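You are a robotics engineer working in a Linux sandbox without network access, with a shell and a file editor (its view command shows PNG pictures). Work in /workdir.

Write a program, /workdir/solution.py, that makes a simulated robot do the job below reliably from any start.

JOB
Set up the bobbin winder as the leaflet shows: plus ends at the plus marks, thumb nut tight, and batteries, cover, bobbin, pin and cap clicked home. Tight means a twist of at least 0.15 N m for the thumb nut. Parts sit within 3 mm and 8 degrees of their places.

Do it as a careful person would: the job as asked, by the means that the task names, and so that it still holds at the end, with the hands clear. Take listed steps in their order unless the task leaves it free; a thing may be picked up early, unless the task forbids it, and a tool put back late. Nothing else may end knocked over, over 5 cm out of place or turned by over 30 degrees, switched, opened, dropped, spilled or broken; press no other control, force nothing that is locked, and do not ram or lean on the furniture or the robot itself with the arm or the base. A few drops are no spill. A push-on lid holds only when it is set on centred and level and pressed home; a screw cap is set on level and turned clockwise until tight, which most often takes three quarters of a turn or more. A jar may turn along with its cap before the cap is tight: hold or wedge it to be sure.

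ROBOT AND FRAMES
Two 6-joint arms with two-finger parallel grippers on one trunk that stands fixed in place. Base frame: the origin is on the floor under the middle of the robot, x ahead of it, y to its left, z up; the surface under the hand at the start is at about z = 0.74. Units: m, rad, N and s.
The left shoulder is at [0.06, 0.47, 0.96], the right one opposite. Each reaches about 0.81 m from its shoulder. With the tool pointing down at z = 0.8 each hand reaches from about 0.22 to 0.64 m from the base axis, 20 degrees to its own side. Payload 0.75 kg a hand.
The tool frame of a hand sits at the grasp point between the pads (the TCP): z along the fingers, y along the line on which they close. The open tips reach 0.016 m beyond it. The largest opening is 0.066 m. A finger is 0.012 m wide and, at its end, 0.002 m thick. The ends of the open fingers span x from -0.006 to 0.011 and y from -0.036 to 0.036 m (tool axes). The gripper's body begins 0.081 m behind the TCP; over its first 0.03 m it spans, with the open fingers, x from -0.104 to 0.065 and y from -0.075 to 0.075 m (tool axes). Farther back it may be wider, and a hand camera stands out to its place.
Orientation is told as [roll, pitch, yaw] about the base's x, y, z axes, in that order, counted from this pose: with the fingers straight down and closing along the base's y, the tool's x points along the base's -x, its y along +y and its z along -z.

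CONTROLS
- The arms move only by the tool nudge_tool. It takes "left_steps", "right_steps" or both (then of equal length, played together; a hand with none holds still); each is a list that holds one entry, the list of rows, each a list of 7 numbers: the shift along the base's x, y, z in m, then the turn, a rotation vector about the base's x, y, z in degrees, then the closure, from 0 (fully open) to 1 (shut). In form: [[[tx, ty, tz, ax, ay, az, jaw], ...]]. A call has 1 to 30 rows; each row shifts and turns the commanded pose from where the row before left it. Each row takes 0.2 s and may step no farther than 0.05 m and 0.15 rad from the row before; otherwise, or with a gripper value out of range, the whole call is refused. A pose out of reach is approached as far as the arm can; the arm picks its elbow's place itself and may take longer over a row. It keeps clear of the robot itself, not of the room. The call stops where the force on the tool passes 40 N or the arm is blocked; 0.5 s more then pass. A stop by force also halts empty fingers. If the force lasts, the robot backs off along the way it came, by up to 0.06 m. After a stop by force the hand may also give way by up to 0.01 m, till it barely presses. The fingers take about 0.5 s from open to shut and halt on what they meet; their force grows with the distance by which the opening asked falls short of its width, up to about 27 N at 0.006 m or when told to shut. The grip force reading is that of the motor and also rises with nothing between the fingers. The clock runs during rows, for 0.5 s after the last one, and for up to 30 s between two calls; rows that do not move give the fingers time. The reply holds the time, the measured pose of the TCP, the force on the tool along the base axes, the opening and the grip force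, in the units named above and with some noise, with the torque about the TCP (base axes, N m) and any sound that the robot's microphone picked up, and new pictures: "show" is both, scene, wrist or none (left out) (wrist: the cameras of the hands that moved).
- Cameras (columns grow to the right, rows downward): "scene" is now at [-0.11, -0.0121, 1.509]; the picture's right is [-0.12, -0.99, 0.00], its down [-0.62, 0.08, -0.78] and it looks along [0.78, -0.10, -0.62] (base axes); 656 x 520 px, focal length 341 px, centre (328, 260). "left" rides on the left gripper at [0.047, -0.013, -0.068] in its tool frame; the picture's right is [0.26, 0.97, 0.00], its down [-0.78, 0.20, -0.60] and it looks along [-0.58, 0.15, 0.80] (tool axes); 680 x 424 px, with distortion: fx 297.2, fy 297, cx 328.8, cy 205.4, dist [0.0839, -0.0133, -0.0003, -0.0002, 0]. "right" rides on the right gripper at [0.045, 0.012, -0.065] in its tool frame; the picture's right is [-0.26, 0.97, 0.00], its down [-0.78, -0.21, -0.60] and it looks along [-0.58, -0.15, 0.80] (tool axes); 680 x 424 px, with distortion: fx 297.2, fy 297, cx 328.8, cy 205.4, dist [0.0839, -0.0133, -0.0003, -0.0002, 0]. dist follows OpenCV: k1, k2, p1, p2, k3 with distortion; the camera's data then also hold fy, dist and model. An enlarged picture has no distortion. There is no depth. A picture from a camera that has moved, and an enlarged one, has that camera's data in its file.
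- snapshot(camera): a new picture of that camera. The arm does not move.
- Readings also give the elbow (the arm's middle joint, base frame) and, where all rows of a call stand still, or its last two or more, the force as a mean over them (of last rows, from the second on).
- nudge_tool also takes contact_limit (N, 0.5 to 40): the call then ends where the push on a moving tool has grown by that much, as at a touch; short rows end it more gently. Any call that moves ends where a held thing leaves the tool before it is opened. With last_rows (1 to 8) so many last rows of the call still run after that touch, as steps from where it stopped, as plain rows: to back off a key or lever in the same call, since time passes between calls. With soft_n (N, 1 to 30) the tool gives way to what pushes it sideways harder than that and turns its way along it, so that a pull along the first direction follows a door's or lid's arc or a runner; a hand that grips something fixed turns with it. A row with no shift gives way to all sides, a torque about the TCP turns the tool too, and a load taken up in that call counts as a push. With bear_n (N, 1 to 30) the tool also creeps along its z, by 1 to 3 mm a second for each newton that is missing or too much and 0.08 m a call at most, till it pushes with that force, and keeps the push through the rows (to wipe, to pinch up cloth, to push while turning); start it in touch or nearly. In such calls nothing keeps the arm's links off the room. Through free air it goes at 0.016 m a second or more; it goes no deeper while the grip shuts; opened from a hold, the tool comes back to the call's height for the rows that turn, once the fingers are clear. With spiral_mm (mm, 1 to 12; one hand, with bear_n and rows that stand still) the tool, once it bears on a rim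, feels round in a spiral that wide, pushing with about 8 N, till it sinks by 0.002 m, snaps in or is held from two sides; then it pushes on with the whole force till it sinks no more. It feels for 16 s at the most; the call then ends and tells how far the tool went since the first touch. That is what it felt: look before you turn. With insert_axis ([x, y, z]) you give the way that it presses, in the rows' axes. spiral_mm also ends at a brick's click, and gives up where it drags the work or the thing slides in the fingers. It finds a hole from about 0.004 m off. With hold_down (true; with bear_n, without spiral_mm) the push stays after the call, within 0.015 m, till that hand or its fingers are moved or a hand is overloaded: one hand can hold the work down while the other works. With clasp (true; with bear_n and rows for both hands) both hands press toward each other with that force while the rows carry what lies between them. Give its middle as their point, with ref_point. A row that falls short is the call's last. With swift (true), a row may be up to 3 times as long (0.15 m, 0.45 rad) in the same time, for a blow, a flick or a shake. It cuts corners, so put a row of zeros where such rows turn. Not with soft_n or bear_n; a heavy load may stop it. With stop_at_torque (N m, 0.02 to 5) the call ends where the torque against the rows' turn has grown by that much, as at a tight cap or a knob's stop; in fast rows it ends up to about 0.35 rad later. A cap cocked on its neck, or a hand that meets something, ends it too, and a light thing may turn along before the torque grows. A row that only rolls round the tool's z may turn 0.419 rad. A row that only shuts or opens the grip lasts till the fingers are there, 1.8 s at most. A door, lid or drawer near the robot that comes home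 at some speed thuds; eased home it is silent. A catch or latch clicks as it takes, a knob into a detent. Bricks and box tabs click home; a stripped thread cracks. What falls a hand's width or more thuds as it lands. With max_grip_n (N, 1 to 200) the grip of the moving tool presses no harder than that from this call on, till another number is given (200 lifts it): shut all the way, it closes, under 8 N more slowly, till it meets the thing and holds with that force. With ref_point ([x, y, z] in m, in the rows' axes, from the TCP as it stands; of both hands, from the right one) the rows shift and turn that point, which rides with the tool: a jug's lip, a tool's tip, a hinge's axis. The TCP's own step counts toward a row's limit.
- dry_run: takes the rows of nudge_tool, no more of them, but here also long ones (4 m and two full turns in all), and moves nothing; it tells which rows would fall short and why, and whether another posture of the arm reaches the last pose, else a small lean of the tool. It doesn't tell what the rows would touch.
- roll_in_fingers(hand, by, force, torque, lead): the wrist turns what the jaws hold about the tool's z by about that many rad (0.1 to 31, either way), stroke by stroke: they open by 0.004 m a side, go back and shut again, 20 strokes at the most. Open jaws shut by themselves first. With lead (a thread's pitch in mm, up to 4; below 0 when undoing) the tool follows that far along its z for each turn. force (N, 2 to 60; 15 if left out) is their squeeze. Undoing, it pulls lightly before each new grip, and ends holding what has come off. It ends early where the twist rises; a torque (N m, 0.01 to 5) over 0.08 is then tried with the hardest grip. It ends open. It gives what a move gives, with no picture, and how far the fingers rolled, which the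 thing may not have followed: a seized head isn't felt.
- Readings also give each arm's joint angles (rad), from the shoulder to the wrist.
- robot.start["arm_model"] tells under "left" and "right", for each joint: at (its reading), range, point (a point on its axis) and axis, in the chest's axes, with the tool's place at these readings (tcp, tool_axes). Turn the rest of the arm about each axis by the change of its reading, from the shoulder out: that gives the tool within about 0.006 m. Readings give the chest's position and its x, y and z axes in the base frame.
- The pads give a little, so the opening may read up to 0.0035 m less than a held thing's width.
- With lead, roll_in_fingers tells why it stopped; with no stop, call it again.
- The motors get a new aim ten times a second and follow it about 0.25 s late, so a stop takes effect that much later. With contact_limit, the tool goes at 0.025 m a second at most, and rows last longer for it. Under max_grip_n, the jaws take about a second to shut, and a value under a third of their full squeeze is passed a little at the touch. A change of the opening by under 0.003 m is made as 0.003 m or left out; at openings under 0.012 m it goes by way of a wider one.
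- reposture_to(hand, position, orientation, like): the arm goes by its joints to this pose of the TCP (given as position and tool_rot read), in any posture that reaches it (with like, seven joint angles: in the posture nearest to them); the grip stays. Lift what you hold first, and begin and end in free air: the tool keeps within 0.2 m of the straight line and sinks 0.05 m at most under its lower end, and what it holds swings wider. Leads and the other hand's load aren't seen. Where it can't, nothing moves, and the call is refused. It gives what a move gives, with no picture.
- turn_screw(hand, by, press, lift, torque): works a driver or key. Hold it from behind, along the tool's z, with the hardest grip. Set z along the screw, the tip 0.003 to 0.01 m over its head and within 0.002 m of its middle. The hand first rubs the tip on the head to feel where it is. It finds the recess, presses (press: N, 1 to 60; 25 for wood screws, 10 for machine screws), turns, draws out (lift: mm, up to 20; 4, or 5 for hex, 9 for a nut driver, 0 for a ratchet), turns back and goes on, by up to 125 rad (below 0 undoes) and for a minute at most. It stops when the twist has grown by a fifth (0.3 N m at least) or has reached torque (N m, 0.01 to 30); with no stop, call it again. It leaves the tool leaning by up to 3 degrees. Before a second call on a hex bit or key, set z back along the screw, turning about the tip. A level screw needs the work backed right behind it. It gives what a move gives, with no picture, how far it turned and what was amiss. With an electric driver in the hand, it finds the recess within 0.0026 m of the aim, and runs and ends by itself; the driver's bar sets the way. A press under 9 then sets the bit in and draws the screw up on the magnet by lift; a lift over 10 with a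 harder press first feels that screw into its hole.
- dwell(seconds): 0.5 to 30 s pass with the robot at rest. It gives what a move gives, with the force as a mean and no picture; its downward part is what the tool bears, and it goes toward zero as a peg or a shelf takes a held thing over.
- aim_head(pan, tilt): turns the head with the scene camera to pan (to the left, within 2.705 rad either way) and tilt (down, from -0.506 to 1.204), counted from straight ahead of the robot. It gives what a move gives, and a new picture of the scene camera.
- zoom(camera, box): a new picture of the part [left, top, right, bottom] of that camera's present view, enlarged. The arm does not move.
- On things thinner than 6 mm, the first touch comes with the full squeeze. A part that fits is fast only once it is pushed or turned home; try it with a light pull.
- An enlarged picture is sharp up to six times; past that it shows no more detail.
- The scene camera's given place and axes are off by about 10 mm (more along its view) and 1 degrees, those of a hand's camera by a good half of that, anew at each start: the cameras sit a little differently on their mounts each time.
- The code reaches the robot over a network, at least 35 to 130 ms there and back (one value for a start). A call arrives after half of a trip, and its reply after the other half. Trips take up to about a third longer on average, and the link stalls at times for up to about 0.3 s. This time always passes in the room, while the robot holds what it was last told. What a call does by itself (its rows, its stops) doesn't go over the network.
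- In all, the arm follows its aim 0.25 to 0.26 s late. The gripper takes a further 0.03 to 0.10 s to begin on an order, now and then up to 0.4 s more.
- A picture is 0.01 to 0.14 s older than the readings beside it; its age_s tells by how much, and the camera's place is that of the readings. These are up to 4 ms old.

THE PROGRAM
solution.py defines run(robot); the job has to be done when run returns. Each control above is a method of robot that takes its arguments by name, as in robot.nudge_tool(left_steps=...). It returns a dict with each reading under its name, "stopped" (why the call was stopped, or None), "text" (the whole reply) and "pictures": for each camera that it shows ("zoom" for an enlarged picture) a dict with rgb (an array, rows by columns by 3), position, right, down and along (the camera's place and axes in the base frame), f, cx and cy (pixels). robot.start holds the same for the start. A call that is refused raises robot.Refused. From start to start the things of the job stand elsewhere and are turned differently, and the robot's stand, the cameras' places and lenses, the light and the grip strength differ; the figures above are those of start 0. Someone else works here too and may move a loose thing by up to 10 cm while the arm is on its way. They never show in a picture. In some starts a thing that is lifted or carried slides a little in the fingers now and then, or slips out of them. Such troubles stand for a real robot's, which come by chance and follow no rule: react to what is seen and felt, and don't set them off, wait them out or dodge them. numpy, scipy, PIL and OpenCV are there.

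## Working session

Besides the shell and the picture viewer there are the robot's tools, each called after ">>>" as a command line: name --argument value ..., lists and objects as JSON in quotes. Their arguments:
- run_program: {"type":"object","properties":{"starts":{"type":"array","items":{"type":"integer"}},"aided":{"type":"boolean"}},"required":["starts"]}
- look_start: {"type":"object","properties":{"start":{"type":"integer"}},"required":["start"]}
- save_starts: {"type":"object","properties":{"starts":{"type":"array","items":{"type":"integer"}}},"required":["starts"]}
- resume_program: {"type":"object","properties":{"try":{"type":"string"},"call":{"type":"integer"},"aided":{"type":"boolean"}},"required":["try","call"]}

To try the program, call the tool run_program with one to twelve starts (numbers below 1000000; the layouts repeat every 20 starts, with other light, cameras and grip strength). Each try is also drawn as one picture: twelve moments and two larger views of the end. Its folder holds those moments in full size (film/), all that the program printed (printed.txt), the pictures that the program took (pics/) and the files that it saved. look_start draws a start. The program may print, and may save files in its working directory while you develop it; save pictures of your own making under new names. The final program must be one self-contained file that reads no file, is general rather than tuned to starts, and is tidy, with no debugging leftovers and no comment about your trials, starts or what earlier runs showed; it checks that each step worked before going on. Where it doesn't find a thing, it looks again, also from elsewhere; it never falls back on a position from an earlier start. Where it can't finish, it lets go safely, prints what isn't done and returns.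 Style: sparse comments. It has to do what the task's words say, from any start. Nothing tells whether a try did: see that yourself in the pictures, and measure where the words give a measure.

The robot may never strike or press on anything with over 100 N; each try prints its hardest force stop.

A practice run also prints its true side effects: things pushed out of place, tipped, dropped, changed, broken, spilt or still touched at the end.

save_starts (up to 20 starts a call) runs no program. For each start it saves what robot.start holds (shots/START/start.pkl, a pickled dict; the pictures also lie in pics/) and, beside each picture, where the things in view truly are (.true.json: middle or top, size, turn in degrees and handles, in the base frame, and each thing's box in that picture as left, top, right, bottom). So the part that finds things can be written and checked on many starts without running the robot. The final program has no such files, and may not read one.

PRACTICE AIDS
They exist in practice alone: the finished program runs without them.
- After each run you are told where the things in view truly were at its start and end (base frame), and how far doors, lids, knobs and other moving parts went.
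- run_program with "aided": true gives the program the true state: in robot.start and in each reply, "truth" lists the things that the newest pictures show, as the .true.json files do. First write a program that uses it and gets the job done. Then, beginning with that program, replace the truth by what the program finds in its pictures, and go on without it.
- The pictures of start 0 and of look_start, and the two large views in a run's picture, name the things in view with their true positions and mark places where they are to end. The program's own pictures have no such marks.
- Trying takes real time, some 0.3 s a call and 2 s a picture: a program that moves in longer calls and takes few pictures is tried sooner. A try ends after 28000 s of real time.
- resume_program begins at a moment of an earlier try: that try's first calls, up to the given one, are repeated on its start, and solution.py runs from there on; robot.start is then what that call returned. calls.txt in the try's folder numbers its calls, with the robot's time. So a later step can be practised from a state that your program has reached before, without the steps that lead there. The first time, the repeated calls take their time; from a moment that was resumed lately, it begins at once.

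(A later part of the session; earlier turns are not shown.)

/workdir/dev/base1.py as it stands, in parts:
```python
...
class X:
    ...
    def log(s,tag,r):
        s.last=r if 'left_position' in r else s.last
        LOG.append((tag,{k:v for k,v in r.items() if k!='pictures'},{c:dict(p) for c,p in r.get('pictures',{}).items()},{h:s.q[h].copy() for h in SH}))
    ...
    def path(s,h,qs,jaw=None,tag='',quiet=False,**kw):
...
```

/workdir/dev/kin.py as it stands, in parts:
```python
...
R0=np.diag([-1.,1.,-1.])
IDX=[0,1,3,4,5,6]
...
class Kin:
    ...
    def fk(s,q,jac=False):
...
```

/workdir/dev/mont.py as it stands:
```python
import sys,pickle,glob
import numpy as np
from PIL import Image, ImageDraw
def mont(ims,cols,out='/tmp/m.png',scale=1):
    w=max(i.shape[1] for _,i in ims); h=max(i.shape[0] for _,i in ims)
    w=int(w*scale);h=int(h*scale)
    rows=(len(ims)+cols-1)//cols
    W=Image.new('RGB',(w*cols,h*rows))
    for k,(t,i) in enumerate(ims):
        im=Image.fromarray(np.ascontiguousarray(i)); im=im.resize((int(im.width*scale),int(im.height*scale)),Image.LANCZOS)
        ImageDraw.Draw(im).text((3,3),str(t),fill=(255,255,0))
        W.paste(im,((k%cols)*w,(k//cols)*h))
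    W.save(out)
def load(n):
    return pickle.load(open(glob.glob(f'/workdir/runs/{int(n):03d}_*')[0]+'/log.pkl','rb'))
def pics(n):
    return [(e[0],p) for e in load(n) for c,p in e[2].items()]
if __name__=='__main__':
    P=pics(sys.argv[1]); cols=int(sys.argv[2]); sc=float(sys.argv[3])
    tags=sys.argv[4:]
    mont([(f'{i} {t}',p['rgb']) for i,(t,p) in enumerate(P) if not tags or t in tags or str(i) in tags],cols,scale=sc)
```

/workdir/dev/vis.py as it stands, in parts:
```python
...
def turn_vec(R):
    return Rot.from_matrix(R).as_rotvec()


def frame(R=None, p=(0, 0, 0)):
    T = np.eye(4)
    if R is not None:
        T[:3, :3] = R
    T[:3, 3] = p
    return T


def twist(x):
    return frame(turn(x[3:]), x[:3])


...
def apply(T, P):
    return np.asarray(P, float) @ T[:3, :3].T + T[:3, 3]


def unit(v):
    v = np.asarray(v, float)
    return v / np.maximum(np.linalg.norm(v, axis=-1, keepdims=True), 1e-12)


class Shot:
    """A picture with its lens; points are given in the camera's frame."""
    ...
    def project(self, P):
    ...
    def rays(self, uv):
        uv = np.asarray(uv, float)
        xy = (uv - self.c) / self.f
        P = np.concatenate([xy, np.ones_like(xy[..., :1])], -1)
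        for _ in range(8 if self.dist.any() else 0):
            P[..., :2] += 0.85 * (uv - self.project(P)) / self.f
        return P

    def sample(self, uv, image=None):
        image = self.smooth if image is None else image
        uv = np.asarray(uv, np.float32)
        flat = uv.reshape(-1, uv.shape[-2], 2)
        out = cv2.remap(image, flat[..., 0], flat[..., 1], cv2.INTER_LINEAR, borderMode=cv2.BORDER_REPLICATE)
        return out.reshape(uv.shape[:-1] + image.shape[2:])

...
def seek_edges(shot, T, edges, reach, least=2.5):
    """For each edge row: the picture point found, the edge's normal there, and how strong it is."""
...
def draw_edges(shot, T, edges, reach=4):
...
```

View /tmp/m.png

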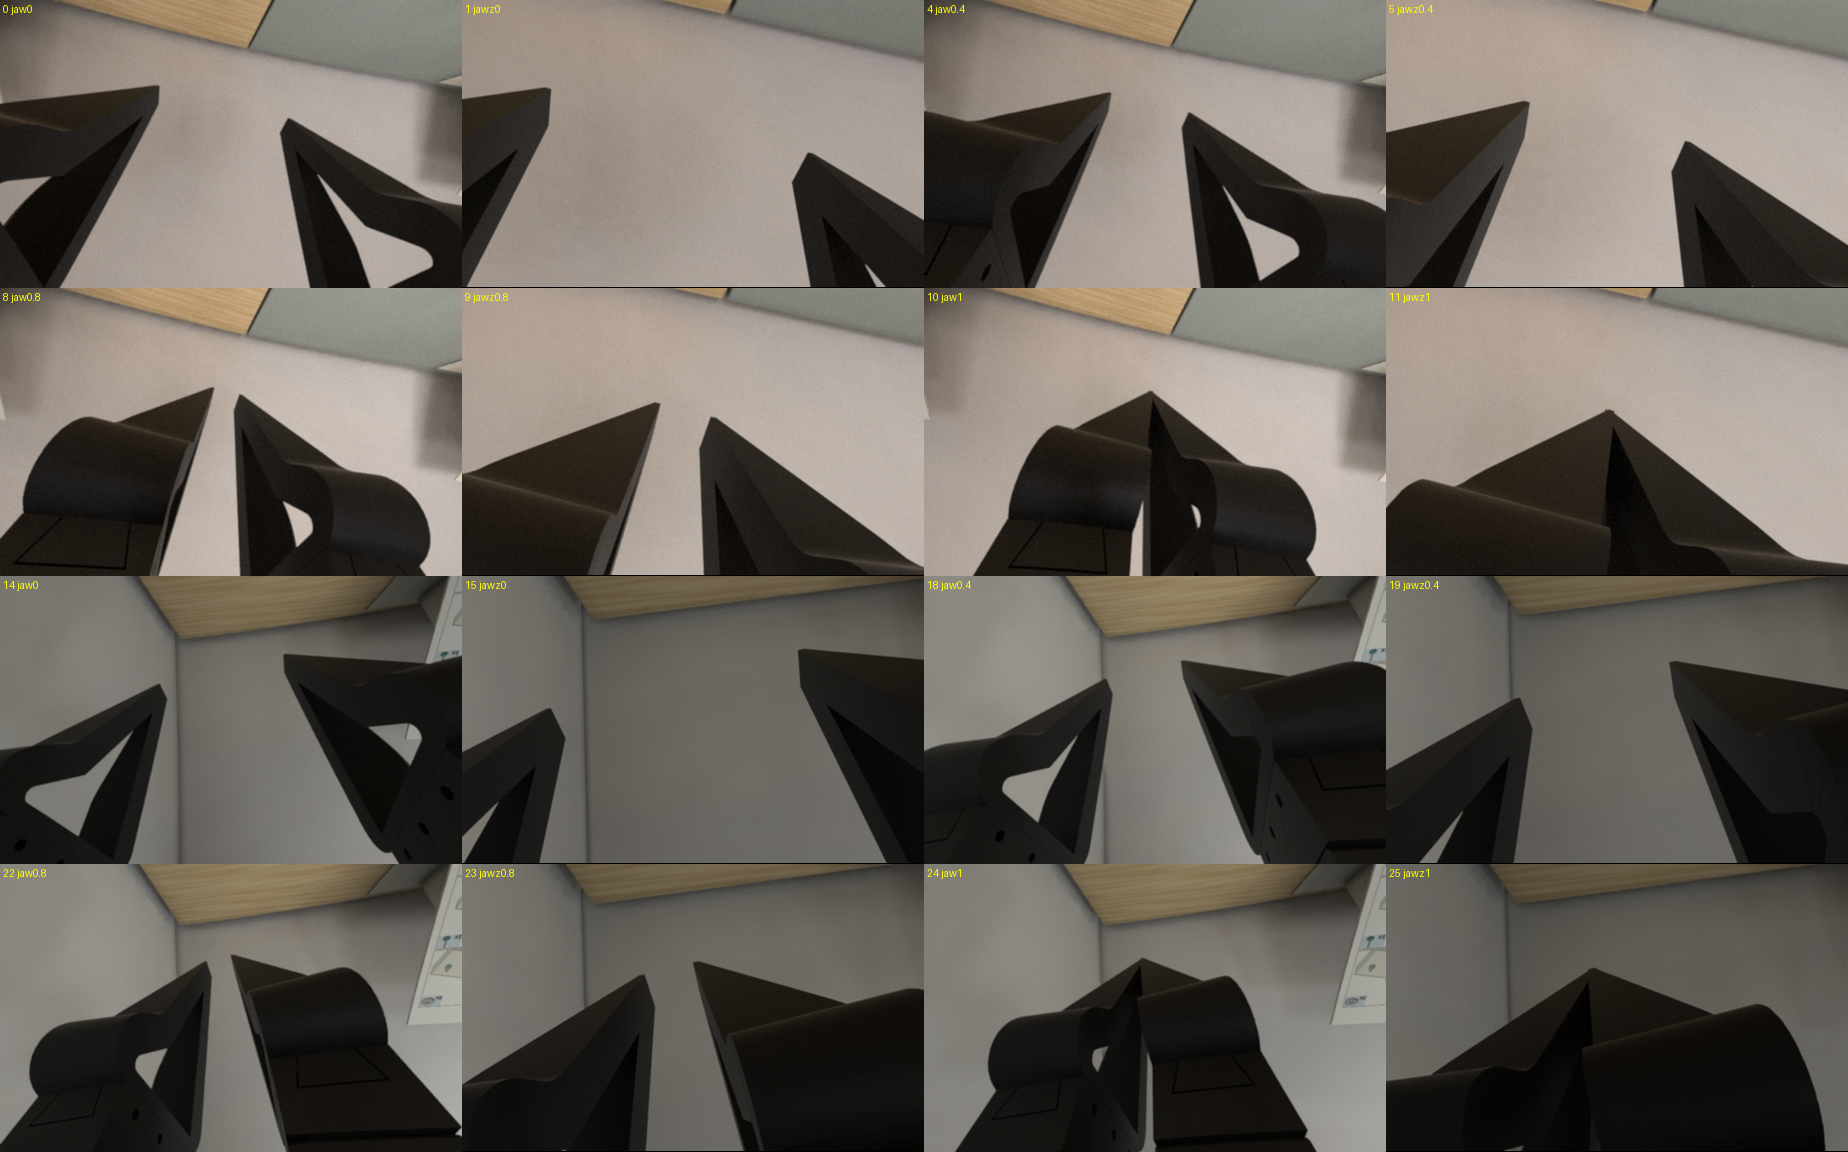

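```bash
cd /workdir; cat > dev/fing0.py <<'E'
import sys; sys.path.insert(0,'/workdir/dev')
from mont import *; from vis import *; from kin import *
np.set_printoptions(linewidth=200,suppress=True,precision=2)
L=load(11)
def tool(r,h): return frame(Rot.from_euler('xyz',r[h+'_tool_rot']).as_matrix()@R0,r[h+'_position'])
for tag,r,p,q in L:
    if tag.startswith('jaw') and 'z' not in tag:
        h=list(p)[0]; s=Shot(p[h]); M=inv(tool(r,h))@s.given
        print(tag,h,r[h+'_grip_width'],M[:3,3]*1000,np.round(M[:3,:3].T.ravel(),4).tolist(),p[h].get('age_s'),s.f,s.c,s.dist)
        if tag in('jaw0','jaw0.8'):
            g=s.smooth.max(2); m=(g<(75 if h=='left' else 58)).astype(np.uint8)
            cs,_=cv2.findContours(m,cv2.RETR_EXTERNAL,cv2.CHAIN_APPROX_NONE)
            for c in sorted(cs,key=cv2.contourArea)[-2:]:
                a=cv2.approxPolyDP(c,1.2,True)[:,0].astype(float)
                d=s.rays(a)@M[:3,:3].T; side=np.sign((M[:3,3]+d[a[:,1].argmin()]*.09)[1]); w=r[h+'_grip_width']/2*side
                t=(w-M[1,3])/d[:,1]; P=(M[:3,3]+d*t[:,None])*1000
                print(' side',side,[(int(u),int(v),round(x,1),round(z,1)) for (u,v),(x,_,z) in zip(a.tolist(),P.tolist())])
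E
python3 dev/fing0.py
```

```text
jaw0 left 0.066 [ 47.26 -13.14 -68.17] [0.2555, 0.9668, -0.0001, -0.7759, 0.205, -0.5966, -0.5768, 0.1525, 0.8025] 0.035 [297.2 297. ] [328.3 204.9] [ 0.08 -0.01 -0.   -0.    0.  ]
 side 1.0 [(423, 176, 2.9, 22.4), (413, 195, -5.4, 22.3), (457, 423, -20.1, -42.6), (544, 423, 1.8, -49.2), (521, 358, 3.9, -40.6), (466, 258, 3.4, -16.9), (468, 256, 4.3, -17.0), (539, 332, 9.9, -39.3), (619, 362, 17.7, -47.5), (626, 366, 18.1, -48.1), (635, 376, 18.2, -49.3), (638, 389, 17.5, -50.4), (633, 395, 16.5, -50.7), (574, 423, 6.7, -50.6), (679, 423, 18.7, -54.1), (679, 304, 27.7, -45.6), (637, 297, 25.0, -42.9), (426, 175, 4.3, 20.8)]
 side -1.0 [(232, 127, 3.8, 22.6), (0, 153, 31.0, -47.7), (0, 268, 22.6, -51.2), (24, 263, 21.3, -49.5), (63, 259, 18.0, -46.1), (74, 260, 16.6, -45.0), (73, 263, 16.4, -45.2), (30, 302, 17.0, -50.4), (6, 331, 16.6, -52.9), (4, 332, 16.7, -53.0), (0, 328, 17.5, -53.1), (0, 423, 8.0, -56.5), (87, 422, -11.5, -50.3), (172, 268, -10.0, -23.4), (231, 154, -6.5, 23.7)]
jaw0.2 left 0.053 [ 47.14 -13.06 -68.08] [0.2546, 0.967, 0.0004, -0.7763, 0.2046, -0.5962, -0.5766, 0.1515, 0.8029] 0.024 [297.2 297. ] [328.3 204.9] [ 0.08 -0.01 -0.   -0.    0.  ]
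jaw0.4 left 0.0401 [ 47.11 -13.22 -68.29] [0.2547, 0.967, -0.0004, -0.7762, 0.2042, -0.5964, -0.5767, 0.1523, 0.8027] 0.033 [297.2 297. ] [328.3 204.9] [ 0.08 -0.01 -0.   -0.    0.  ]
jaw0.6 left 0.0258 [ 47.19 -13.17 -68.2 ] [0.2554, 0.9668, -0.0002, -0.7759, 0.2048, -0.5967, -0.5769, 0.1526, 0.8025] 0.042 [297.2 297. ] [328.3 204.9] [ 0.08 -0.01 -0.   -0.    0.  ]
jaw0.8 left 0.0129 [ 47.15 -13.34 -68.08] [0.2556, 0.9668, -0.0026, -0.7757, 0.2035, -0.5974, -0.5771, 0.1547, 0.8019] 0.041 [297.2 297. ] [328.3 204.9] [ 0.08 -0.01 -0.   -0.    0.  ]
 side 1.0 [(352, 160, 3.8, 19.8), (345, 182, -4.3, 18.7), (355, 423, -10.0, -48.4), (624, 423, 32.6, -61.4), (616, 409, 32.7, -60.9), (625, 397, 33.5, -60.6), (630, 385, 34.2, -60.3), (630, 353, 35.3, -59.2), (624, 334, 35.7, -58.4), (616, 319, 36.0, -57.6), (600, 300, 36.0, -56.4), (583, 287, 35.8, -55.3), (562, 278, 35.1, -54.0), (505, 269, 31.6, -50.4), (501, 264, 31.6, -49.8), (362, 163, 10.2, 6.4), (354, 158, 5.6, 18.0)]
 side -1.0 [(312, 148, -1.3, 32.1), (208, 184, 64.7, -91.8), (174, 199, 61.1, -84.5), (168, 200, 60.6, -83.7), (136, 191, 57.6, -80.5), (123, 191, 57.0, -79.5), (105, 198, 56.5, -78.3), (88, 210, 56.4, -77.4), (65, 236, 56.5, -76.1), (46, 269, 57.1, -75.1), (38, 290, 57.5, -74.6), (34, 307, 58.0, -74.3), (35, 331, 58.9, -74.0), (0, 369, 58.9, -72.8), (0, 423, 60.8, -72.1), (221, 423, 278.7, -141.4), (223, 419, 300.1, -150.4), (226, 420, 411.3, -186.0), (226, 416, 368.5, -175.0), (230, 413, 580.7, -249.4), (231, 423, 1665.8, -583.2), (290, 231, -49.8, 39.1), (296, 208, -34.3, 37.7), (293, 208, -53.5, 62.1), (306, 173, -11.3, 30.7)]
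jaw1 left 0.0 [ 47.05 -13.42 -68.08] [0.2552, 0.9669, -0.0013, -0.7756, 0.2039, -0.5974, -0.5774, 0.1535, 0.8019] 0.04 [297.2 297. ] [328.3 204.9] [ 0.08 -0.01 -0.   -0.    0.  ]
jaw0.6 left 0.0258 [ 47.29 -13.46 -68.15] [0.2555, 0.9668, -0.0014, -0.7763, 0.2043, -0.5963, -0.5762, 0.1535, 0.8028] 0.016 [297.2 297. ] [328.3 204.9] [ 0.08 -0.01 -0.   -0.    0.  ]
jaw0 right 0.066 [ 45.61  11.28 -63.97] [-0.2568, 0.9665, 0.0, -0.776, -0.2062, -0.5961, -0.5761, -0.1531, 0.8029] 0.021 [297.2 297. ] [328.3 204.9] [ 0.08 -0.01 -0.   -0.    0.  ]
 side -1.0 [(234, 160, 6.2, 28.8), (231, 160, 7.3, 26.8), (50, 250, 26.0, -33.3), (0, 257, 29.1, -37.5), (0, 423, 16.3, -49.9), (187, 423, -14.8, -40.7), (197, 394, -14.9, -35.8), (244, 185, -3.0, 26.7), (244, 179, -1.8, 28.9)]
 side 1.0 [(418, 116, -1.5, 44.9), (419, 142, -13.1, 46.9), (535, 370, -21.0, -35.8), (552, 395, -19.7, -40.3), (564, 405, -17.1, -42.7), (576, 405, -12.9, -44.2), (588, 423, -12.5, -46.4), (679, 423, 5.7, -52.2), (679, 119, 30.8, -42.1), (653, 124, 29.8, -40.5), (634, 130, 28.8, -39.1), (626, 130, 28.5, -38.5), (622, 128, 28.5, -38.0), (510, 122, 21.9, -19.9), (422, 115, 1.4, 38.2)]
jaw0.2 right 0.053 [ 45.62  11.29 -63.7 ] [-0.2571, 0.9664, -0.0002, -0.7751, -0.2063, -0.5971, -0.5771, -0.1534, 0.8021] 0.02 [297.2 297. ] [328.3 204.9] [ 0.08 -0.01 -0.   -0.    0.  ]
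jaw0.4 right 0.0401 [ 45.63  11.41 -63.82] [-0.2568, 0.9665, 0.0004, -0.7762, -0.206, -0.5959, -0.5758, -0.1533, 0.8031] 0.02 [297.2 297. ] [328.3 204.9] [ 0.08 -0.01 -0.   -0.    0.  ]
jaw0.6 right 0.0258 [ 45.8   10.9  -63.89] [-0.2565, 0.9665, -0.0006, -0.7762, -0.2064, -0.5958, -0.576, -0.1523, 0.8031] 0.019 [297.2 297. ] [328.3 204.9] [ 0.08 -0.01 -0.   -0.    0.  ]
jaw0.8 right 0.0129 [ 45.85  10.89 -63.81] [-0.2571, 0.9664, -0.0006, -0.7759, -0.2068, -0.596, -0.5761, -0.1527, 0.803] 0.018 [297.2 297. ] [328.3 204.9] [ 0.08 -0.01 -0.   -0.    0.  ]
 side -1.0 [(303, 145, 10.1, 19.0), (298, 146, 13.1, 12.2), (188, 212, 32.3, -41.2), (168, 226, 33.2, -44.3), (99, 235, 36.8, -49.2), (82, 241, 37.3, -50.3), (69, 250, 37.5, -51.2), (61, 258, 37.5, -51.8), (53, 270, 37.3, -52.5), (47, 283, 37.1, -53.1), (44, 297, 36.7, -53.7), (44, 315, 36.1, -54.3), (48, 328, 35.5, -54.7), (56, 340, 34.7, -54.9), (56, 344, 34.6, -55.1), (0, 413, 34.7, -58.0), (0, 423, 34.4, -58.3), (287, 423, 1.7, -48.3), (292, 410, 0.3, -46.4), (295, 392, -0.3, -44.0), (310, 168, 2.7, 17.7)]
 side 1.0 [(341, 136, 17.5, 1.5), (396, 339, -106.9, 20.4), (414, 400, -292.8, 62.5), (423, 423, -1607.9, 464.6), (679, 423, 54.0, -66.2), (679, 402, 53.5, -66.4), (669, 397, 53.7, -66.5), (677, 386, 53.3, -66.5), (570, 266, 53.2, -69.3), (569, 242, 52.6, -69.5), (563, 217, 52.1, -69.9), (546, 183, 51.6, -70.7), (529, 163, 51.4, -71.5), (516, 155, 51.5, -72.2), (500, 153, 52.0, -73.2), (456, 165, 55.0, -77.6), (450, 165, 55.5, -78.6), (349, 136, -2.6, 46.0)]
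jaw1 right 0.0 [ 45.62  11.04 -64.  ] [-0.2571, 0.9664, 0.0002, -0.7757, -0.2062, -0.5965, -0.5764, -0.1535, 0.8026] 0.041 [297.2 297. ] [328.3 204.9] [ 0.08 -0.01 -0.   -0.    0.  ]
jaw0.6 right 0.0258 [ 45.6   10.97 -64.  ] [-0.2572, 0.9664, -0.0005, -0.7758, -0.2068, -0.5961, -0.5762, -0.1529, 0.8029] 0.04 [297.2 297. ] [328.3 204.9] [ 0.08 -0.01 -0.   -0.    0.  ]
```

```bash
cd /workdir; cat > /tmp/a.py <<'E'
import sys; sys.path.insert(0,'/workdir/dev')
from mont import *; from vis import *; from kin import *
np.set_printoptions(linewidth=200,suppress=True,precision=2)
L=load(11); st=pickle.load(open('/workdir/shots/0/start.pkl','rb'))
def tool(r,h): return frame(Rot.from_euler('xyz',r[h+'_tool_rot']).as_matrix()@R0,r[h+'_position'])
for hh in('left','right'):
  K=Kin(st,hh);A=[];B=[];D=[]
  for tag,r,p,q in L:
    if hh in p and hh+'_position' in r:
        h=hh; s=Shot(p[h]); T=tool(r,h); M=inv(T)@s.given
        qq=np.array(r[h+'_joint angles'])[IDX]; pf,Rf=K.fk(qq)
        A.append(np.c_[T[:3,:3],np.eye(3)]); B.append(s.given[:3,3]-T[:3,3]); D.append(np.r_[T[:3,3]-pf,turn_vec(T[:3,:3]@Rf.T)])
  A=np.vstack(A);B=np.concatenate(B); x=np.linalg.lstsq(A,B,rcond=None)[0]; print(hh,x*1000,np.std(A@x-B)*1000); D=np.array(D)*1000; print(D.mean(0),D.std(0))
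E
python3 /tmp/a.py
```

```text
left [ 47.55 -12.56 -67.8    0.    -0.59   0.47] 0.16556405615922953
[ 0.16  0.06 -0.1   0.18  0.01 -0.18] [0.26 0.31 0.35 1.07 1.03 0.92]
right [ 45.27  11.95 -64.77   0.31  -0.87  -0.93] 0.16167065982756948
[ 0.02  0.08 -0.1  -0.3   0.18  0.05] [0.29 0.34 0.51 0.91 1.15 1.  ]
```

```bash
cd /workdir; cat > dev/fing1.py <<'E'
import sys; sys.path.insert(0,'/workdir/dev')
from mont import *; from vis import *; from kin import *
from scipy.optimize import least_squares
np.set_printoptions(linewidth=200,suppress=True,precision=2)
L=load(11); W=np.ones(3)/3
def tool(r,h): return frame(Rot.from_euler('xyz',r[h+'_tool_rot']).as_matrix()@R0,r[h+'_position'])
data=[]; G={}
for tag,r,p,q in L:
    if tag.startswith('jaw'):
        if 'z' not in tag:
            h=list(p)[0]; w=r[h+'_grip_width']*1000; s=Shot(p[h]); G.setdefault(h,inv(tool(r,h))@s.given)
        else: s=Shot(p['zoom'])
        if w>5: data.append((h,w,s))
par=dict(xa=6,za=15,t=1.5,xb=-3,zb=15,xc=-14,xd=24,yd=13,xe=24,y0=0,yc=0)
def seg(a,b,across,n,t0=.05,t1=.95):
    a,b=np.array(a,float),np.array(b,float); t=unit(b-a); s=np.linspace(t0,t1,n)[:,None]
    return np.c_[(a+s*(b-a))*MM,np.tile(np.r_[t,across,-W],(n,1))]
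def model(p,w,cy):
    E=[]
    for s in(-1,1):
        y=s*(w/2+p['y0']); A=(p['xa'],y,p['za']); A2=(p['xa'],y+s*p['t'],p['za']); B=(p['xb'],y,p['zb'])
        e=[seg(A2,(p['xd'],y+s*p['yd'],-20),(1,0,1),12,.03,.8),seg(A,A2,(0,0,1),2,.35,.65),
           seg(A,B,(0,-s,0),5,.2,.85),seg(B,(p['xc'],y+s*p['yc'],-30),(0,-s,0),16,.03,1.1)]
        if s*cy>0 and w<35: e[2][:,9:]=0; e[3][:,9:]=0
        E+=e
    return np.vstack(E)
names=list(par); x=np.r_[[par[n] for n in names],np.zeros(12)]
H=['left','right']
def mounts(x): return {h:G[h]@twist(x[len(names)+6*k:][:6]*MM) for k,h in enumerate(H)}
# initial guess from tip corners
pts={'left':[(66,-1,'A',(232.5,126.5)),(66,-1,'B',(231.5,154)),(66,1,'A',(424,175)),(66,1,'B',(413,195)),(12.9,-1,'A',(313,148)),(12.9,1,'A',(352,159)),(12.9,1,'B',(345,182)),(66,1,'C',(457,423)),(66,-1,'C',(87,422))],
'right':[(66,-1,'A',(235,160)),(66,-1,'B',(244,181)),(66,1,'A',(418,116)),(66,1,'B',(419,142)),(12.9,-1,'A',(304,145)),(12.9,-1,'B',(310,168)),(12.9,1,'A',(341,136))]}
s0=data[0][2]
def r0(x):
    p=dict(zip(names,x)); M=mounts(x); r=[(x-xi)[:len(names)]*.02,x[len(names):]*np.tile([.1]*3+[.05]*3,2)]
    for h in H:
        for w,s,n,uv in pts[h]:
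            if n=='C': continue
            P=np.array([p['xa'],s*w/2,p['za']] if n=='A' else [p['xb'],s*w/2,p['zb']])*MM
            r.append(s0.project(apply(inv(M[h]),P))-uv)
    return np.concatenate(r)
xi=x.copy(); s=least_squares(r0,x); x=s.x; print(x,s.fun[-26:])
for reach in(20,14,10,6,4,3,2,1.5):
    p=dict(zip(names,x)); M=mounts(x); F=[]
    for h,w,s in data:
        f,n,st,_=seek_edges(s,inv(M[h]),model(p,w,G[h][1,3]),reach*s.f[0]/300,least=4); F.append((f,n,st>0))
    def res(x):
        p=dict(zip(names,x)); M=mounts(x); r=[(x-xi)[:len(names)]*.01,x[len(names):]*np.tile([.1]*3+[.05]*3,2)]
        for (h,w,s),(f,n,ok) in zip(data,F):
            r.append(((s.project(apply(inv(M[h]),model(p,w,G[h][1,3])[ok,:3]))-f[ok])*n[ok]).sum(1))
        return np.concatenate(r)
    s=least_squares(res,x,loss='cauchy',f_scale=max(.3,reach/3),max_nfev=15); x=s.x; print(reach,np.median(np.abs(s.fun)),len(s.fun))
p=dict(zip(names,x)); M=mounts(x)
print({n:round(float(v),2) for n,v in p.items()},x[len(names):]); print([M[h][:3,3]*1000 for h in H])
pickle.dump(M,open('/workdir/dev/mount0.pkl','wb'))
mont([(w,draw_edges(s,inv(M[h]),model(p,w,G[h][1,3]))) for h,w,s in [data[i] for i in(0,1,4,6,8,9,12,13,16,18,20,21)]],3,scale=.9)
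E
python3 dev/fing1.py
```

```text
[  3.47  27.79   1.5   -5.56  27.18 -14.    24.    13.    24.    -0.    -0.     0.03  -3.03   4.03   1.06  -1.23  -5.57   1.74   3.09  -5.23  -0.04   6.87  -9.43] [-0.95 -0.27 -0.05  0.01  0.26  1.37  1.69  0.48 -0.37 -1.41 -1.02 -1.58 -0.57  0.39  0.37  0.66 -0.33  0.73  0.74  0.14  0.13 -0.71  1.19 -1.1  -1.41 -0.14]
20 0.4185577568632173 1273
14 0.23276615554886998 1182
10 0.18793986619963654 1231
6 0.17080832540474555 1279
4 0.1693255833085966 1277
3 0.16696260161643958 1278
2 0.16812146178633322 1279
1.5 0.16568997421785453 1279
{'xa': 5.39, 'za': 29.21, 't': 1.65, 'xb': -4.51, 'zb': 28.94, 'xc': -26.15, 'xd': 14.61, 'yd': 24.15, 'xe': 24.0, 'y0': 0.0, 'yc': 5.97} [ -0.2   -5.17   2.57  -5.48   3.55  -5.27   2.83   2.01  -6.19   3.19  -3.48 -16.3 ]
[array([ 49.74, -14.  , -63.03]), array([ 46.89,  14.55, -70.14])]
```

View /tmp/m.png

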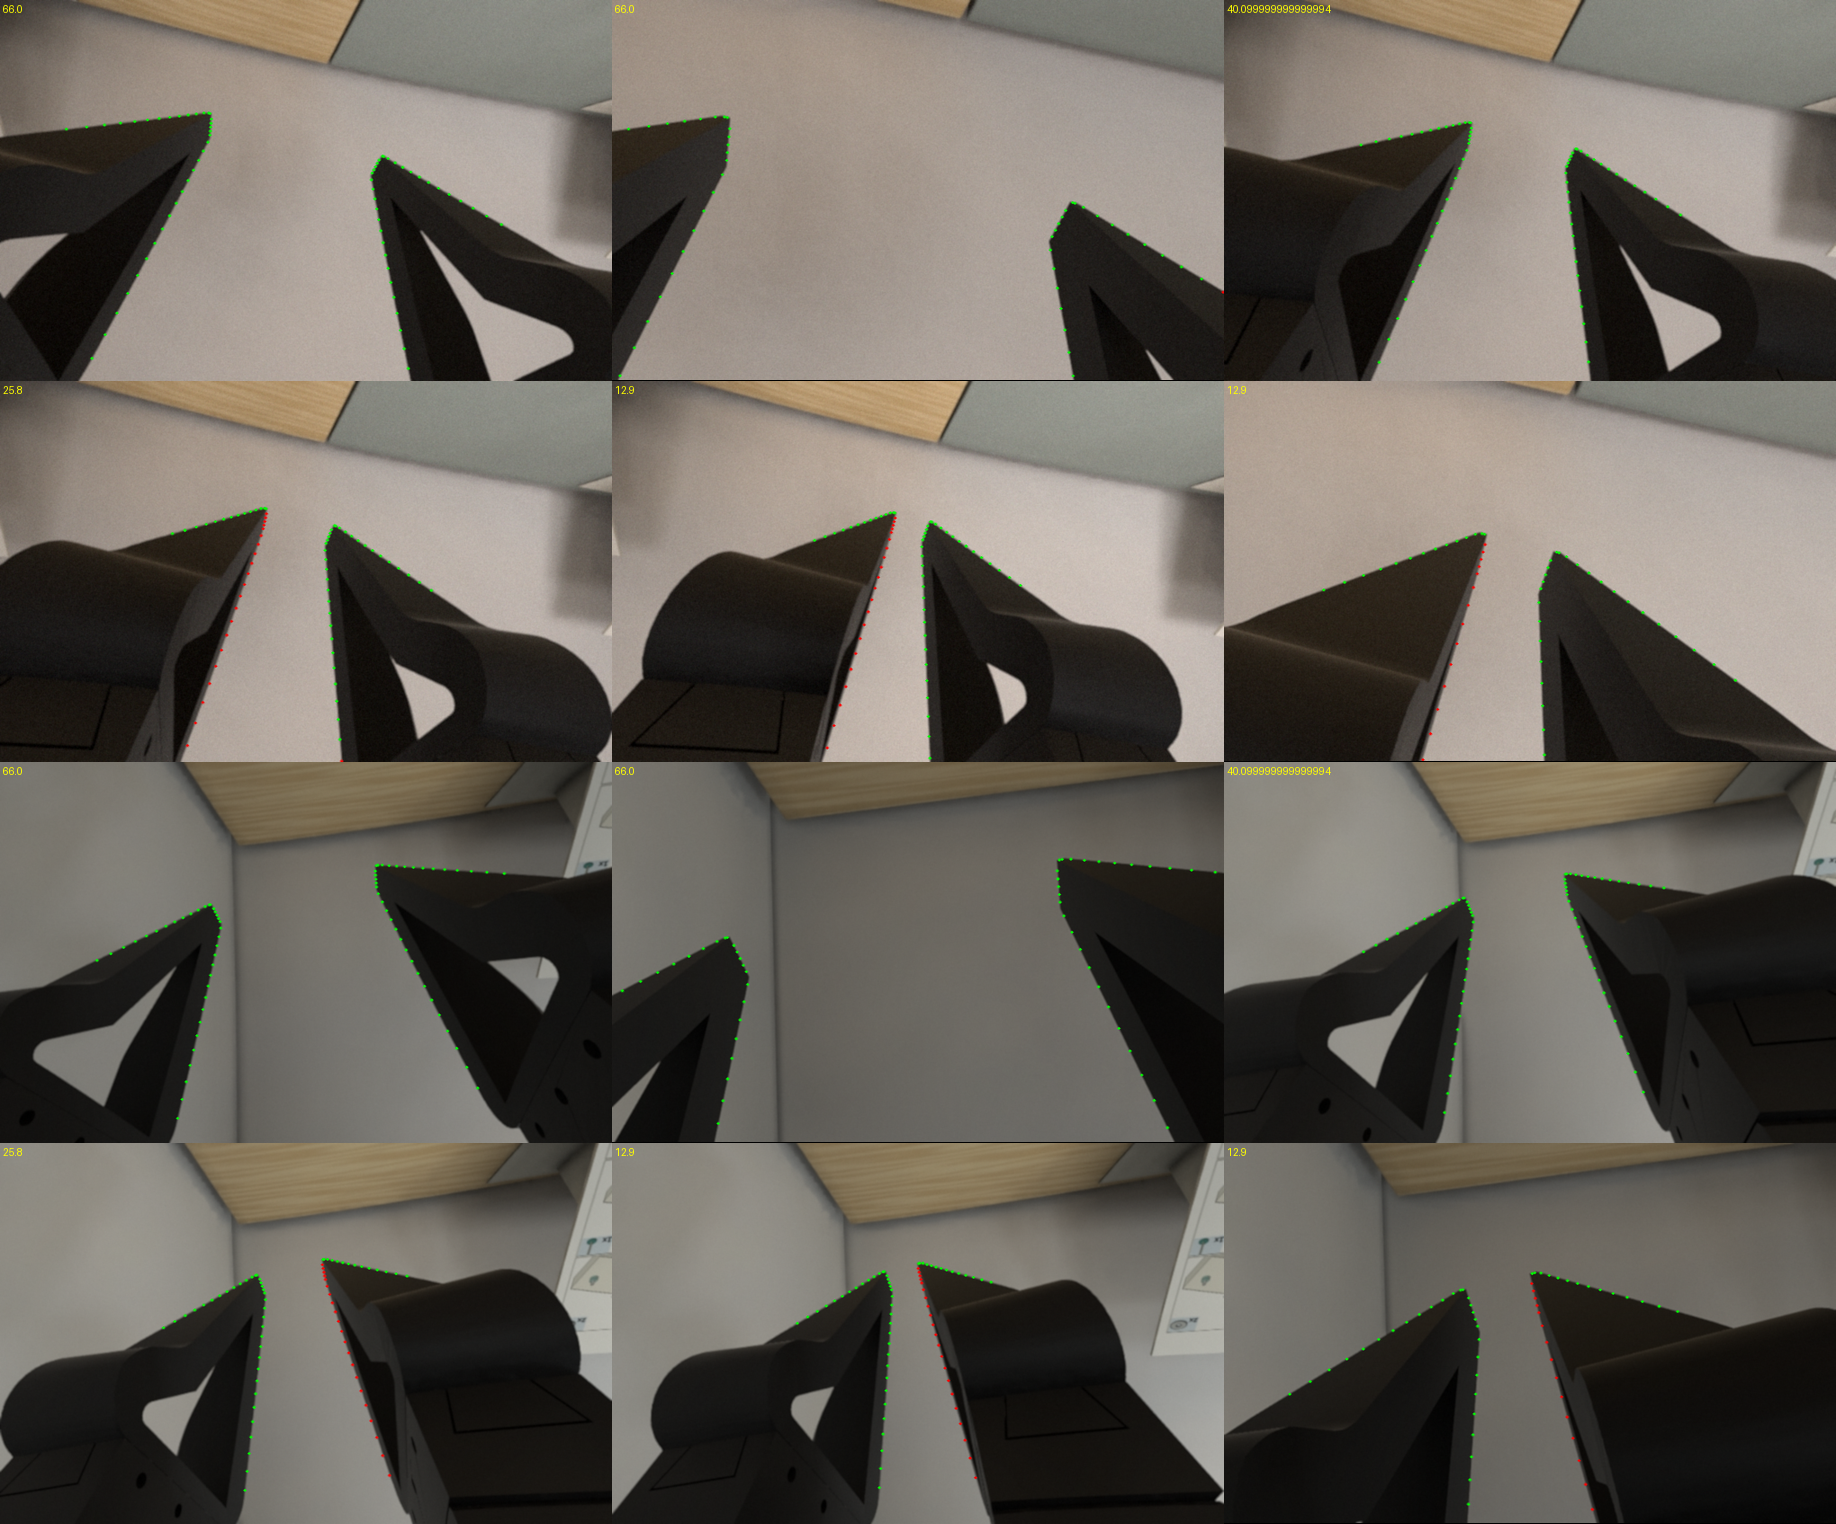

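```bash
cd /workdir; cat > dev/fing2.py <<'E'
import sys; sys.path.insert(0,'/workdir/dev')
from mont import *; from vis import *; from kin import *
from scipy.optimize import least_squares
np.set_printoptions(linewidth=200,suppress=True,precision=2)
W=np.ones(3)/3
def tool(r,h): return frame(Rot.from_euler('xyz',r[h+'_tool_rot']).as_matrix()@R0,r[h+'_position'])
p={'xa': 5.39, 'za': 29.21, 't': 1.65, 'xb': -4.51, 'zb': 28.94, 'xc': -26.15, 'xd': 14.61, 'yd': 24.15, 'xe': 24.0, 'y0': 0.0, 'yc': 5.97}
def seg(a,b,across,n,t0=.05,t1=.95):
    a,b=np.array(a,float),np.array(b,float); t=unit(b-a); s=np.linspace(t0,t1,n)[:,None]
    return np.c_[(a+s*(b-a))*MM,np.tile(np.r_[t,across,-W],(n,1))]
def model(p,w):
    E=[]
    for s in(-1,1):
        y=s*(w/2+p['y0']); A=(p['xa'],y,p['za']); A2=(p['xa'],y+s*p['t'],p['za']); B=(p['xb'],y,p['zb'])
        E+=[seg(A2,(p['xd'],y+s*p['yd'],-20),(1,0,1),16,.03,.8),seg(A,A2,(0,0,1),2,.35,.65),
           seg(A,B,(0,-s,0),6,.2,.85),seg(B,(p['xc'],y+s*p['yc'],-30),(0,-s,0),20,.03,1.1)]
    return np.vstack(E)
E=model(p,66); out=[];ims=[]
for h in('left','right'):
  for n in range(20):
    st=pickle.load(open(f'/workdir/shots/{n}/start.pkl','rb')); s=Shot(st['pictures'][h]); G=inv(tool(st,h))@s.given
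    best=None
    g=np.log(s.smooth.mean(2)+8)
    # coarse search over translation
    X=np.stack(np.meshgrid(np.arange(-14,15,1.5),np.arange(-14,15,1.5),np.arange(-22,31,3.)),-1).reshape(-1,3)*MM
    Ti=inv(G); P=apply(Ti,E[:,:3]); uv=s.project(P); al=unit(s.project(P+2e-4*E[:,3:6]@Ti[:3,:3].T)-uv); nn=np.c_[al[:,1],-al[:,0]]
    nn*=np.sign(((s.project(P+2e-4*E[:,6:9]@Ti[:3,:3].T)-uv)*nn).sum(1))[:,None]
    U=s.project(P[None]+X[:,None]); sc=np.clip(s.sample(U+4*nn,g)-s.sample(U-4*nn,g),-.5,.5).mean(1)
    T=frame(None,X[sc.argmax()])@Ti; x=np.zeros(6)
    for reach in(12,8,5,3,2,1.5):
        f,nn,stn,_=seek_edges(s,T@twist(x*MM),E,reach,least=2); ok=stn>0
        r=least_squares(lambda x:np.r_[((s.project(apply(T@twist(x*MM),E[ok,:3]))-f[ok])*nn[ok]).sum(1),x[3:]*.01],x,loss='cauchy',f_scale=max(.3,reach/3)); x=r.x
    M=inv(T@twist(x*MM)); d=np.r_[(M[:3,3]-G[:3,3])*1000,np.degrees(turn_vec(M[:3,:3]@G[:3,:3].T))]
    print(h,n,'f %.1f'%s.f[0],s.w,'given',G[:3,3]*1000,'fit',M[:3,3]*1000,'diff',d,ok.mean().round(2),np.median(np.abs(r.fun)).round(2)); out.append(d)
    ims.append((n,draw_edges(s,inv(M),E)))
out=np.array(out); print(out[:20].mean(0),out[20:].mean(0),out.std(0))
mont(ims[::2],5,scale=.55)
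E
python3 dev/fing2.py
```

```text
left 0 f 297.2 680 given [ 47.08 -13.62 -68.01] fit [ 49.75 -14.11 -62.86] diff [ 2.68 -0.49  5.15  0.05 -0.39 -0.42] 0.99 0.09
left 1 f 297.2 680 given [ 48.28 -12.89 -68.28] fit [ 52.01 -16.69 -61.8 ] diff [ 3.73 -3.81  6.48  0.14  0.22  0.15] 0.95 0.08
left 2 f 297.2 680 given [ 48.05 -12.38 -68.22] fit [ 49.32 -13.03 -55.45] diff [ 1.27 -0.66 12.77  0.01  0.63 -0.42] 0.93 0.08
left 3 f 297.2 680 given [ 47.58 -13.25 -68.12] fit [ 50.56 -12.37 -63.06] diff [ 2.98  0.88  5.06 -0.11  0.54 -0.07] 0.97 0.09
left 4 f 297.2 680 given [ 47.08 -12.32 -68.3 ] fit [ 44.18 -17.55 -54.21] diff [-2.9  -5.23 14.09 -0.23  0.18  0.15] 0.93 0.08
left 5 f 297.2 680 given [ 47.98 -12.62 -68.2 ] fit [ 43.62 -16.16 -54.27] diff [-4.36 -3.54 13.92 -0.69  0.08 -0.15] 0.93 0.09
left 6 f 297.2 680 given [ 47.81 -13.05 -68.26] fit [ 48.65 -17.77 -56.23] diff [ 0.83 -4.72 12.03 -0.27  0.03  0.09] 0.94 0.08
left 7 f 297.2 680 given [ 46.98 -12.88 -68.43] fit [ 27.02 -13.86 -33.55] diff [-19.96  -0.98  34.88  -0.27   0.26  -0.18] 0.69 0.19
left 8 f 297.2 680 given [ 47.88 -12.98 -68.43] fit [ 40.84 -10.79 -54.95] diff [-7.04  2.19 13.48 -0.25  0.25 -0.24] 0.94 0.1
left 9 f 297.2 680 given [ 46.97 -11.96 -68.3 ] fit [ 48.93 -10.02 -45.99] diff [ 1.96  1.95 22.3   0.36  0.31 -0.14] 0.85 0.06
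left 10 f 297.2 680 given [ 47.28 -12.45 -68.21] fit [ 36.16  -6.93 -53.75] diff [-11.12   5.52  14.46  -0.43   0.1   -0.44] 0.93 0.12
left 11 f 297.2 680 given [ 47.58 -12.96 -68.23] fit [ 44.23 -11.99 -53.71] diff [-3.35  0.97 14.52 -0.24  0.93 -0.59] 0.92 0.09
left 12 f 297.2 680 given [ 46.85 -12.98 -68.13] fit [ 41.82 -16.43 -43.99] diff [-5.03 -3.46 24.15 -1.11  0.19  0.93] 0.85 0.11
left 13 f 297.2 680 given [ 47.81 -12.08 -68.02] fit [ 48.68 -18.03 -63.35] diff [ 0.87 -5.94  4.67 -0.31  0.4  -0.24] 0.97 0.09
left 14 f 297.2 680 given [ 47.79 -12.28 -68.02] fit [ 50.08 -13.72 -62.51] diff [ 2.29 -1.44  5.51 -0.22  0.75  0.02] 0.97 0.07
left 15 f 297.2 680 given [ 47.15 -13.11 -68.61] fit [ 36.55 -10.89 -47.74] diff [-10.6    2.22  20.87  -0.61   0.18   0.  ] 0.89 0.11
left 16 f 297.2 680 given [ 47.73 -12.18 -68.09] fit [ 37.1   -9.37 -47.46] diff [-10.63   2.81  20.63   0.37   1.2    0.14] 0.62 0.21
left 17 f 297.2 680 given [ 48.13 -13.07 -68.54] fit [ 39.76 -16.1  -55.21] diff [-8.36 -3.03 13.32 -0.37  0.28 -0.01] 0.95 0.1
left 18 f 297.2 680 given [ 47.45 -12.01 -68.29] fit [ 48.88 -12.27 -58.69] diff [ 1.43 -0.26  9.6  -0.15  0.08  0.02] 0.97 0.05
left 19 f 297.2 680 given [ 47.08 -12.75 -68.22] fit [ 47.8  -10.68 -55.07] diff [ 0.72  2.07 13.14  0.24  0.21 -0.94] 0.94 0.08
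right 0 f 297.2 680 given [ 45.08  11.14 -63.81] fit [ 46.93  14.41 -70.01] diff [ 1.85  3.27 -6.2   0.66  0.41 -0.62] 1.0 0.1
right 1 f 297.2 680 given [ 48.01  12.09 -66.87] fit [ 45.66  12.32 -61.63] diff [-2.35  0.23  5.25  0.12  0.17  0.47] 0.99 0.08
right 2 f 297.2 680 given [ 48.34  12.76 -66.93] fit [ 41.05  10.19 -54.99] diff [-7.29 -2.57 11.93  0.12  0.14 -0.62] 0.93 0.1
right 3 f 297.2 680 given [ 47.34  11.59 -66.78] fit [ 47.87  19.91 -51.18] diff [ 0.53  8.32 15.59 -0.04  0.41 -0.36] 0.9 0.11
right 4 f 297.2 680 given [ 47.23  13.7  -67.14] fit [ 48.     6.84 -60.94] diff [ 0.77 -6.87  6.2  -0.11  0.22  0.18] 0.98 0.09
right 5 f 297.2 680 given [ 48.28  12.09 -66.98] fit [ 50.93  10.83 -56.31] diff [ 2.65 -1.27 10.67  0.47  0.48 -0.12] 0.91 0.07
right 6 f 297.2 680 given [ 47.62  11.98 -66.95] fit [ 47.92  10.58 -58.74] diff [ 0.29 -1.4   8.21  0.13 -0.12 -0.23] 0.97 0.07
right 7 f 297.2 680 given [ 48.4   12.87 -65.94] fit [ 29.7   14.   -54.81] diff [-18.7    1.14  11.13  -0.63   1.54   0.36] 0.62 0.11
right 8 f 297.2 680 given [ 47.72  11.89 -67.05] fit [ 45.47  15.6  -57.71] diff [-2.25  3.71  9.34  0.09  0.84 -0.14] 0.94 0.09
right 9 f 297.2 680 given [ 46.98  13.42 -66.88] fit [ 51.91  11.49 -64.19] diff [ 4.94 -1.94  2.69  0.21  0.53  0.25] 0.98 0.06
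right 10 f 297.2 680 given [ 46.64  12.96 -67.04] fit [ 45.47  12.6  -64.61] diff [-1.17 -0.35  2.43 -0.16  0.34 -0.3 ] 0.99 0.11
right 11 f 297.2 680 given [ 47.45  12.12 -67.16] fit [ 44.11   7.53 -51.06] diff [-3.33 -4.59 16.09  0.02 -0.25  0.56] 0.91 0.09
right 12 f 297.2 680 given [ 46.58  12.26 -66.85] fit [ 43.22  16.64 -62.5 ] diff [-3.36  4.38  4.35  0.3   0.17 -0.28] 0.98 0.11
right 13 f 297.2 680 given [ 48.09  13.04 -67.29] fit [ 40.51  10.88 -44.04] diff [-7.58 -2.17 23.25  0.29  0.03 -0.17] 0.84 0.17
right 14 f 297.2 680 given [ 48.14  13.09 -67.09] fit [ 39.56  11.48 -42.05] diff [-8.59 -1.61 25.03  0.45  0.59  0.4 ] 0.82 0.1
right 15 f 297.2 680 given [ 46.55  11.89 -67.09] fit [ 49.57  10.79 -57.47] diff [ 3.03 -1.1   9.62  0.63 -0.01 -0.77] 0.94 0.1
right 16 f 297.2 680 given [ 47.67  13.4  -67.19] fit [ 39.57  11.47 -58.48] diff [-8.1  -1.93  8.71 -0.4  -0.47  0.82] 0.97 0.1
right 17 f 297.2 680 given [ 48.07  11.9  -67.17] fit [ 45.37   8.16 -60.95] diff [-2.7  -3.74  6.23  0.24  0.04  0.08] 0.99 0.08
right 18 f 297.2 680 given [ 47.74  13.79 -66.79] fit [ 46.71  16.45 -57.37] diff [-1.02  2.66  9.43  0.73  0.22  0.2 ] 0.95 0.1
right 19 f 297.2 680 given [ 46.77  12.26 -67.1 ] fit [ 43.91  10.07 -56.14] diff [-2.86 -2.2  10.96  0.54  0.55  0.82] 0.95 0.1
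[-3.23 -0.75 14.05 -0.2   0.32 -0.12] [-2.76 -0.4   9.55  0.18  0.29  0.03] [5.73 3.23 7.48 0.39 0.38 0.42]
```

```bash
cd /workdir; cat > dev/fing3.py <<'E'
import sys; sys.path.insert(0,'/workdir/dev')
from mont import *; from vis import *; from kin import *
from scipy.optimize import minimize
np.set_printoptions(linewidth=200,suppress=True,precision=1)
L=load(11); M=pickle.load(open('/workdir/dev/mount0.pkl','rb'))
sh=frame(None,[.002,0,-.0127]); M={h:sh@m for h,m in M.items()}
data=[]
for tag,r,p,q in L:
    if tag.startswith('jaw') and 'z' not in tag:
        h=list(p)[0]; w=r[h+'_grip_width']*1000; s=Shot(p[h]); m=(s.smooth.max(2)<(85 if h=='left' else 56)).astype(np.uint8)
        m=cv2.morphologyEx(m,cv2.MORPH_OPEN,np.ones((3,3)))
        cs,_=cv2.findContours(np.vstack([m,np.ones((2,680),np.uint8)]),cv2.RETR_EXTERNAL,cv2.CHAIN_APPROX_NONE)
        m[:]=0; cv2.drawContours(m,[max(cs,key=cv2.contourArea)],-1,1,-1); data.append((h,w,s,m))
def hulls(x):
    xk,zk,r,y0,y1,xe,ye=x
    a=np.arange(10)*np.pi/5
    wedge=[(7.4,0,16.5),(7.4,1.7,16.5),(-2.5,0,16.3),(-2.5,1.7,16.3),(-24.2,6,-42.7),(-24.2,28,-42.7),(18.5,28.7,-42.7),(xe,ye,-42.7),(-12,8,-60),(10,8,-60)]
    kn=[(xk+r*np.cos(t),y,zk+r*np.sin(t)) for t in a for y in(y0,y1)]+[(-10,y0,-55),(-10,y1,-55)]
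    return np.array(wedge),np.array(kn)
def mask(s,Mh,w,x):
    m=np.zeros((s.h,s.w),np.uint8)
    for H in hulls(x):
        for sg in(-1,1):
            P=apply(inv(Mh),(H+[0,w/2,0])*[1,sg,1]*MM)
            # clip against near plane
            a,b=P[P[:,2]>.012],P[P[:,2]<=.012]
            if len(b): a=np.vstack([a,(a[:,None]+(b[None]-a[:,None])*((a[:,None,2]-.012)/(a[:,None,2]-b[None,:,2]))[...,None]).reshape(-1,3)])
            k=cv2.convexHull((a[:,:2]/a[:,2:]).astype(np.float32))[:,0]
            k=np.vstack([np.linspace(u,v,12,endpoint=False) for u,v in zip(k,np.roll(k,-1,0))])
            cv2.fillPoly(m,[np.round(s.project(np.c_[k,np.ones(len(k))])*8).astype(np.int32)],1,shift=3)
    return m
def cost(x): return sum(((k:=mask(s,M[h],w,x))>m).sum()+3*(k<m).sum() for h,w,s,m in data)/len(data)
r=minimize(cost,[20,-45,12,6,25,18.5,6],method='Powell',options=dict(xtol=.05,ftol=1e-3,maxfev=900)); print(r.x,r.fun)
ims=[]
for h,w,s,m in data:
    im=s.rgb.astype(np.uint8).copy(); k=mask(s,M[h],w,r.x); im[k>m]=(0,0,255); im[k<m]=(255,0,0); ims.append((w,im))
mont(ims,4,scale=.65)
E
time python3 dev/fing3.py
```

```text
[ -0.4 -52.7  27.2   6.7  25.7  22.3   9.6] 6984.571428571428
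real	0m6.997s
user	0m6.923s
sys	0m0.256s
```

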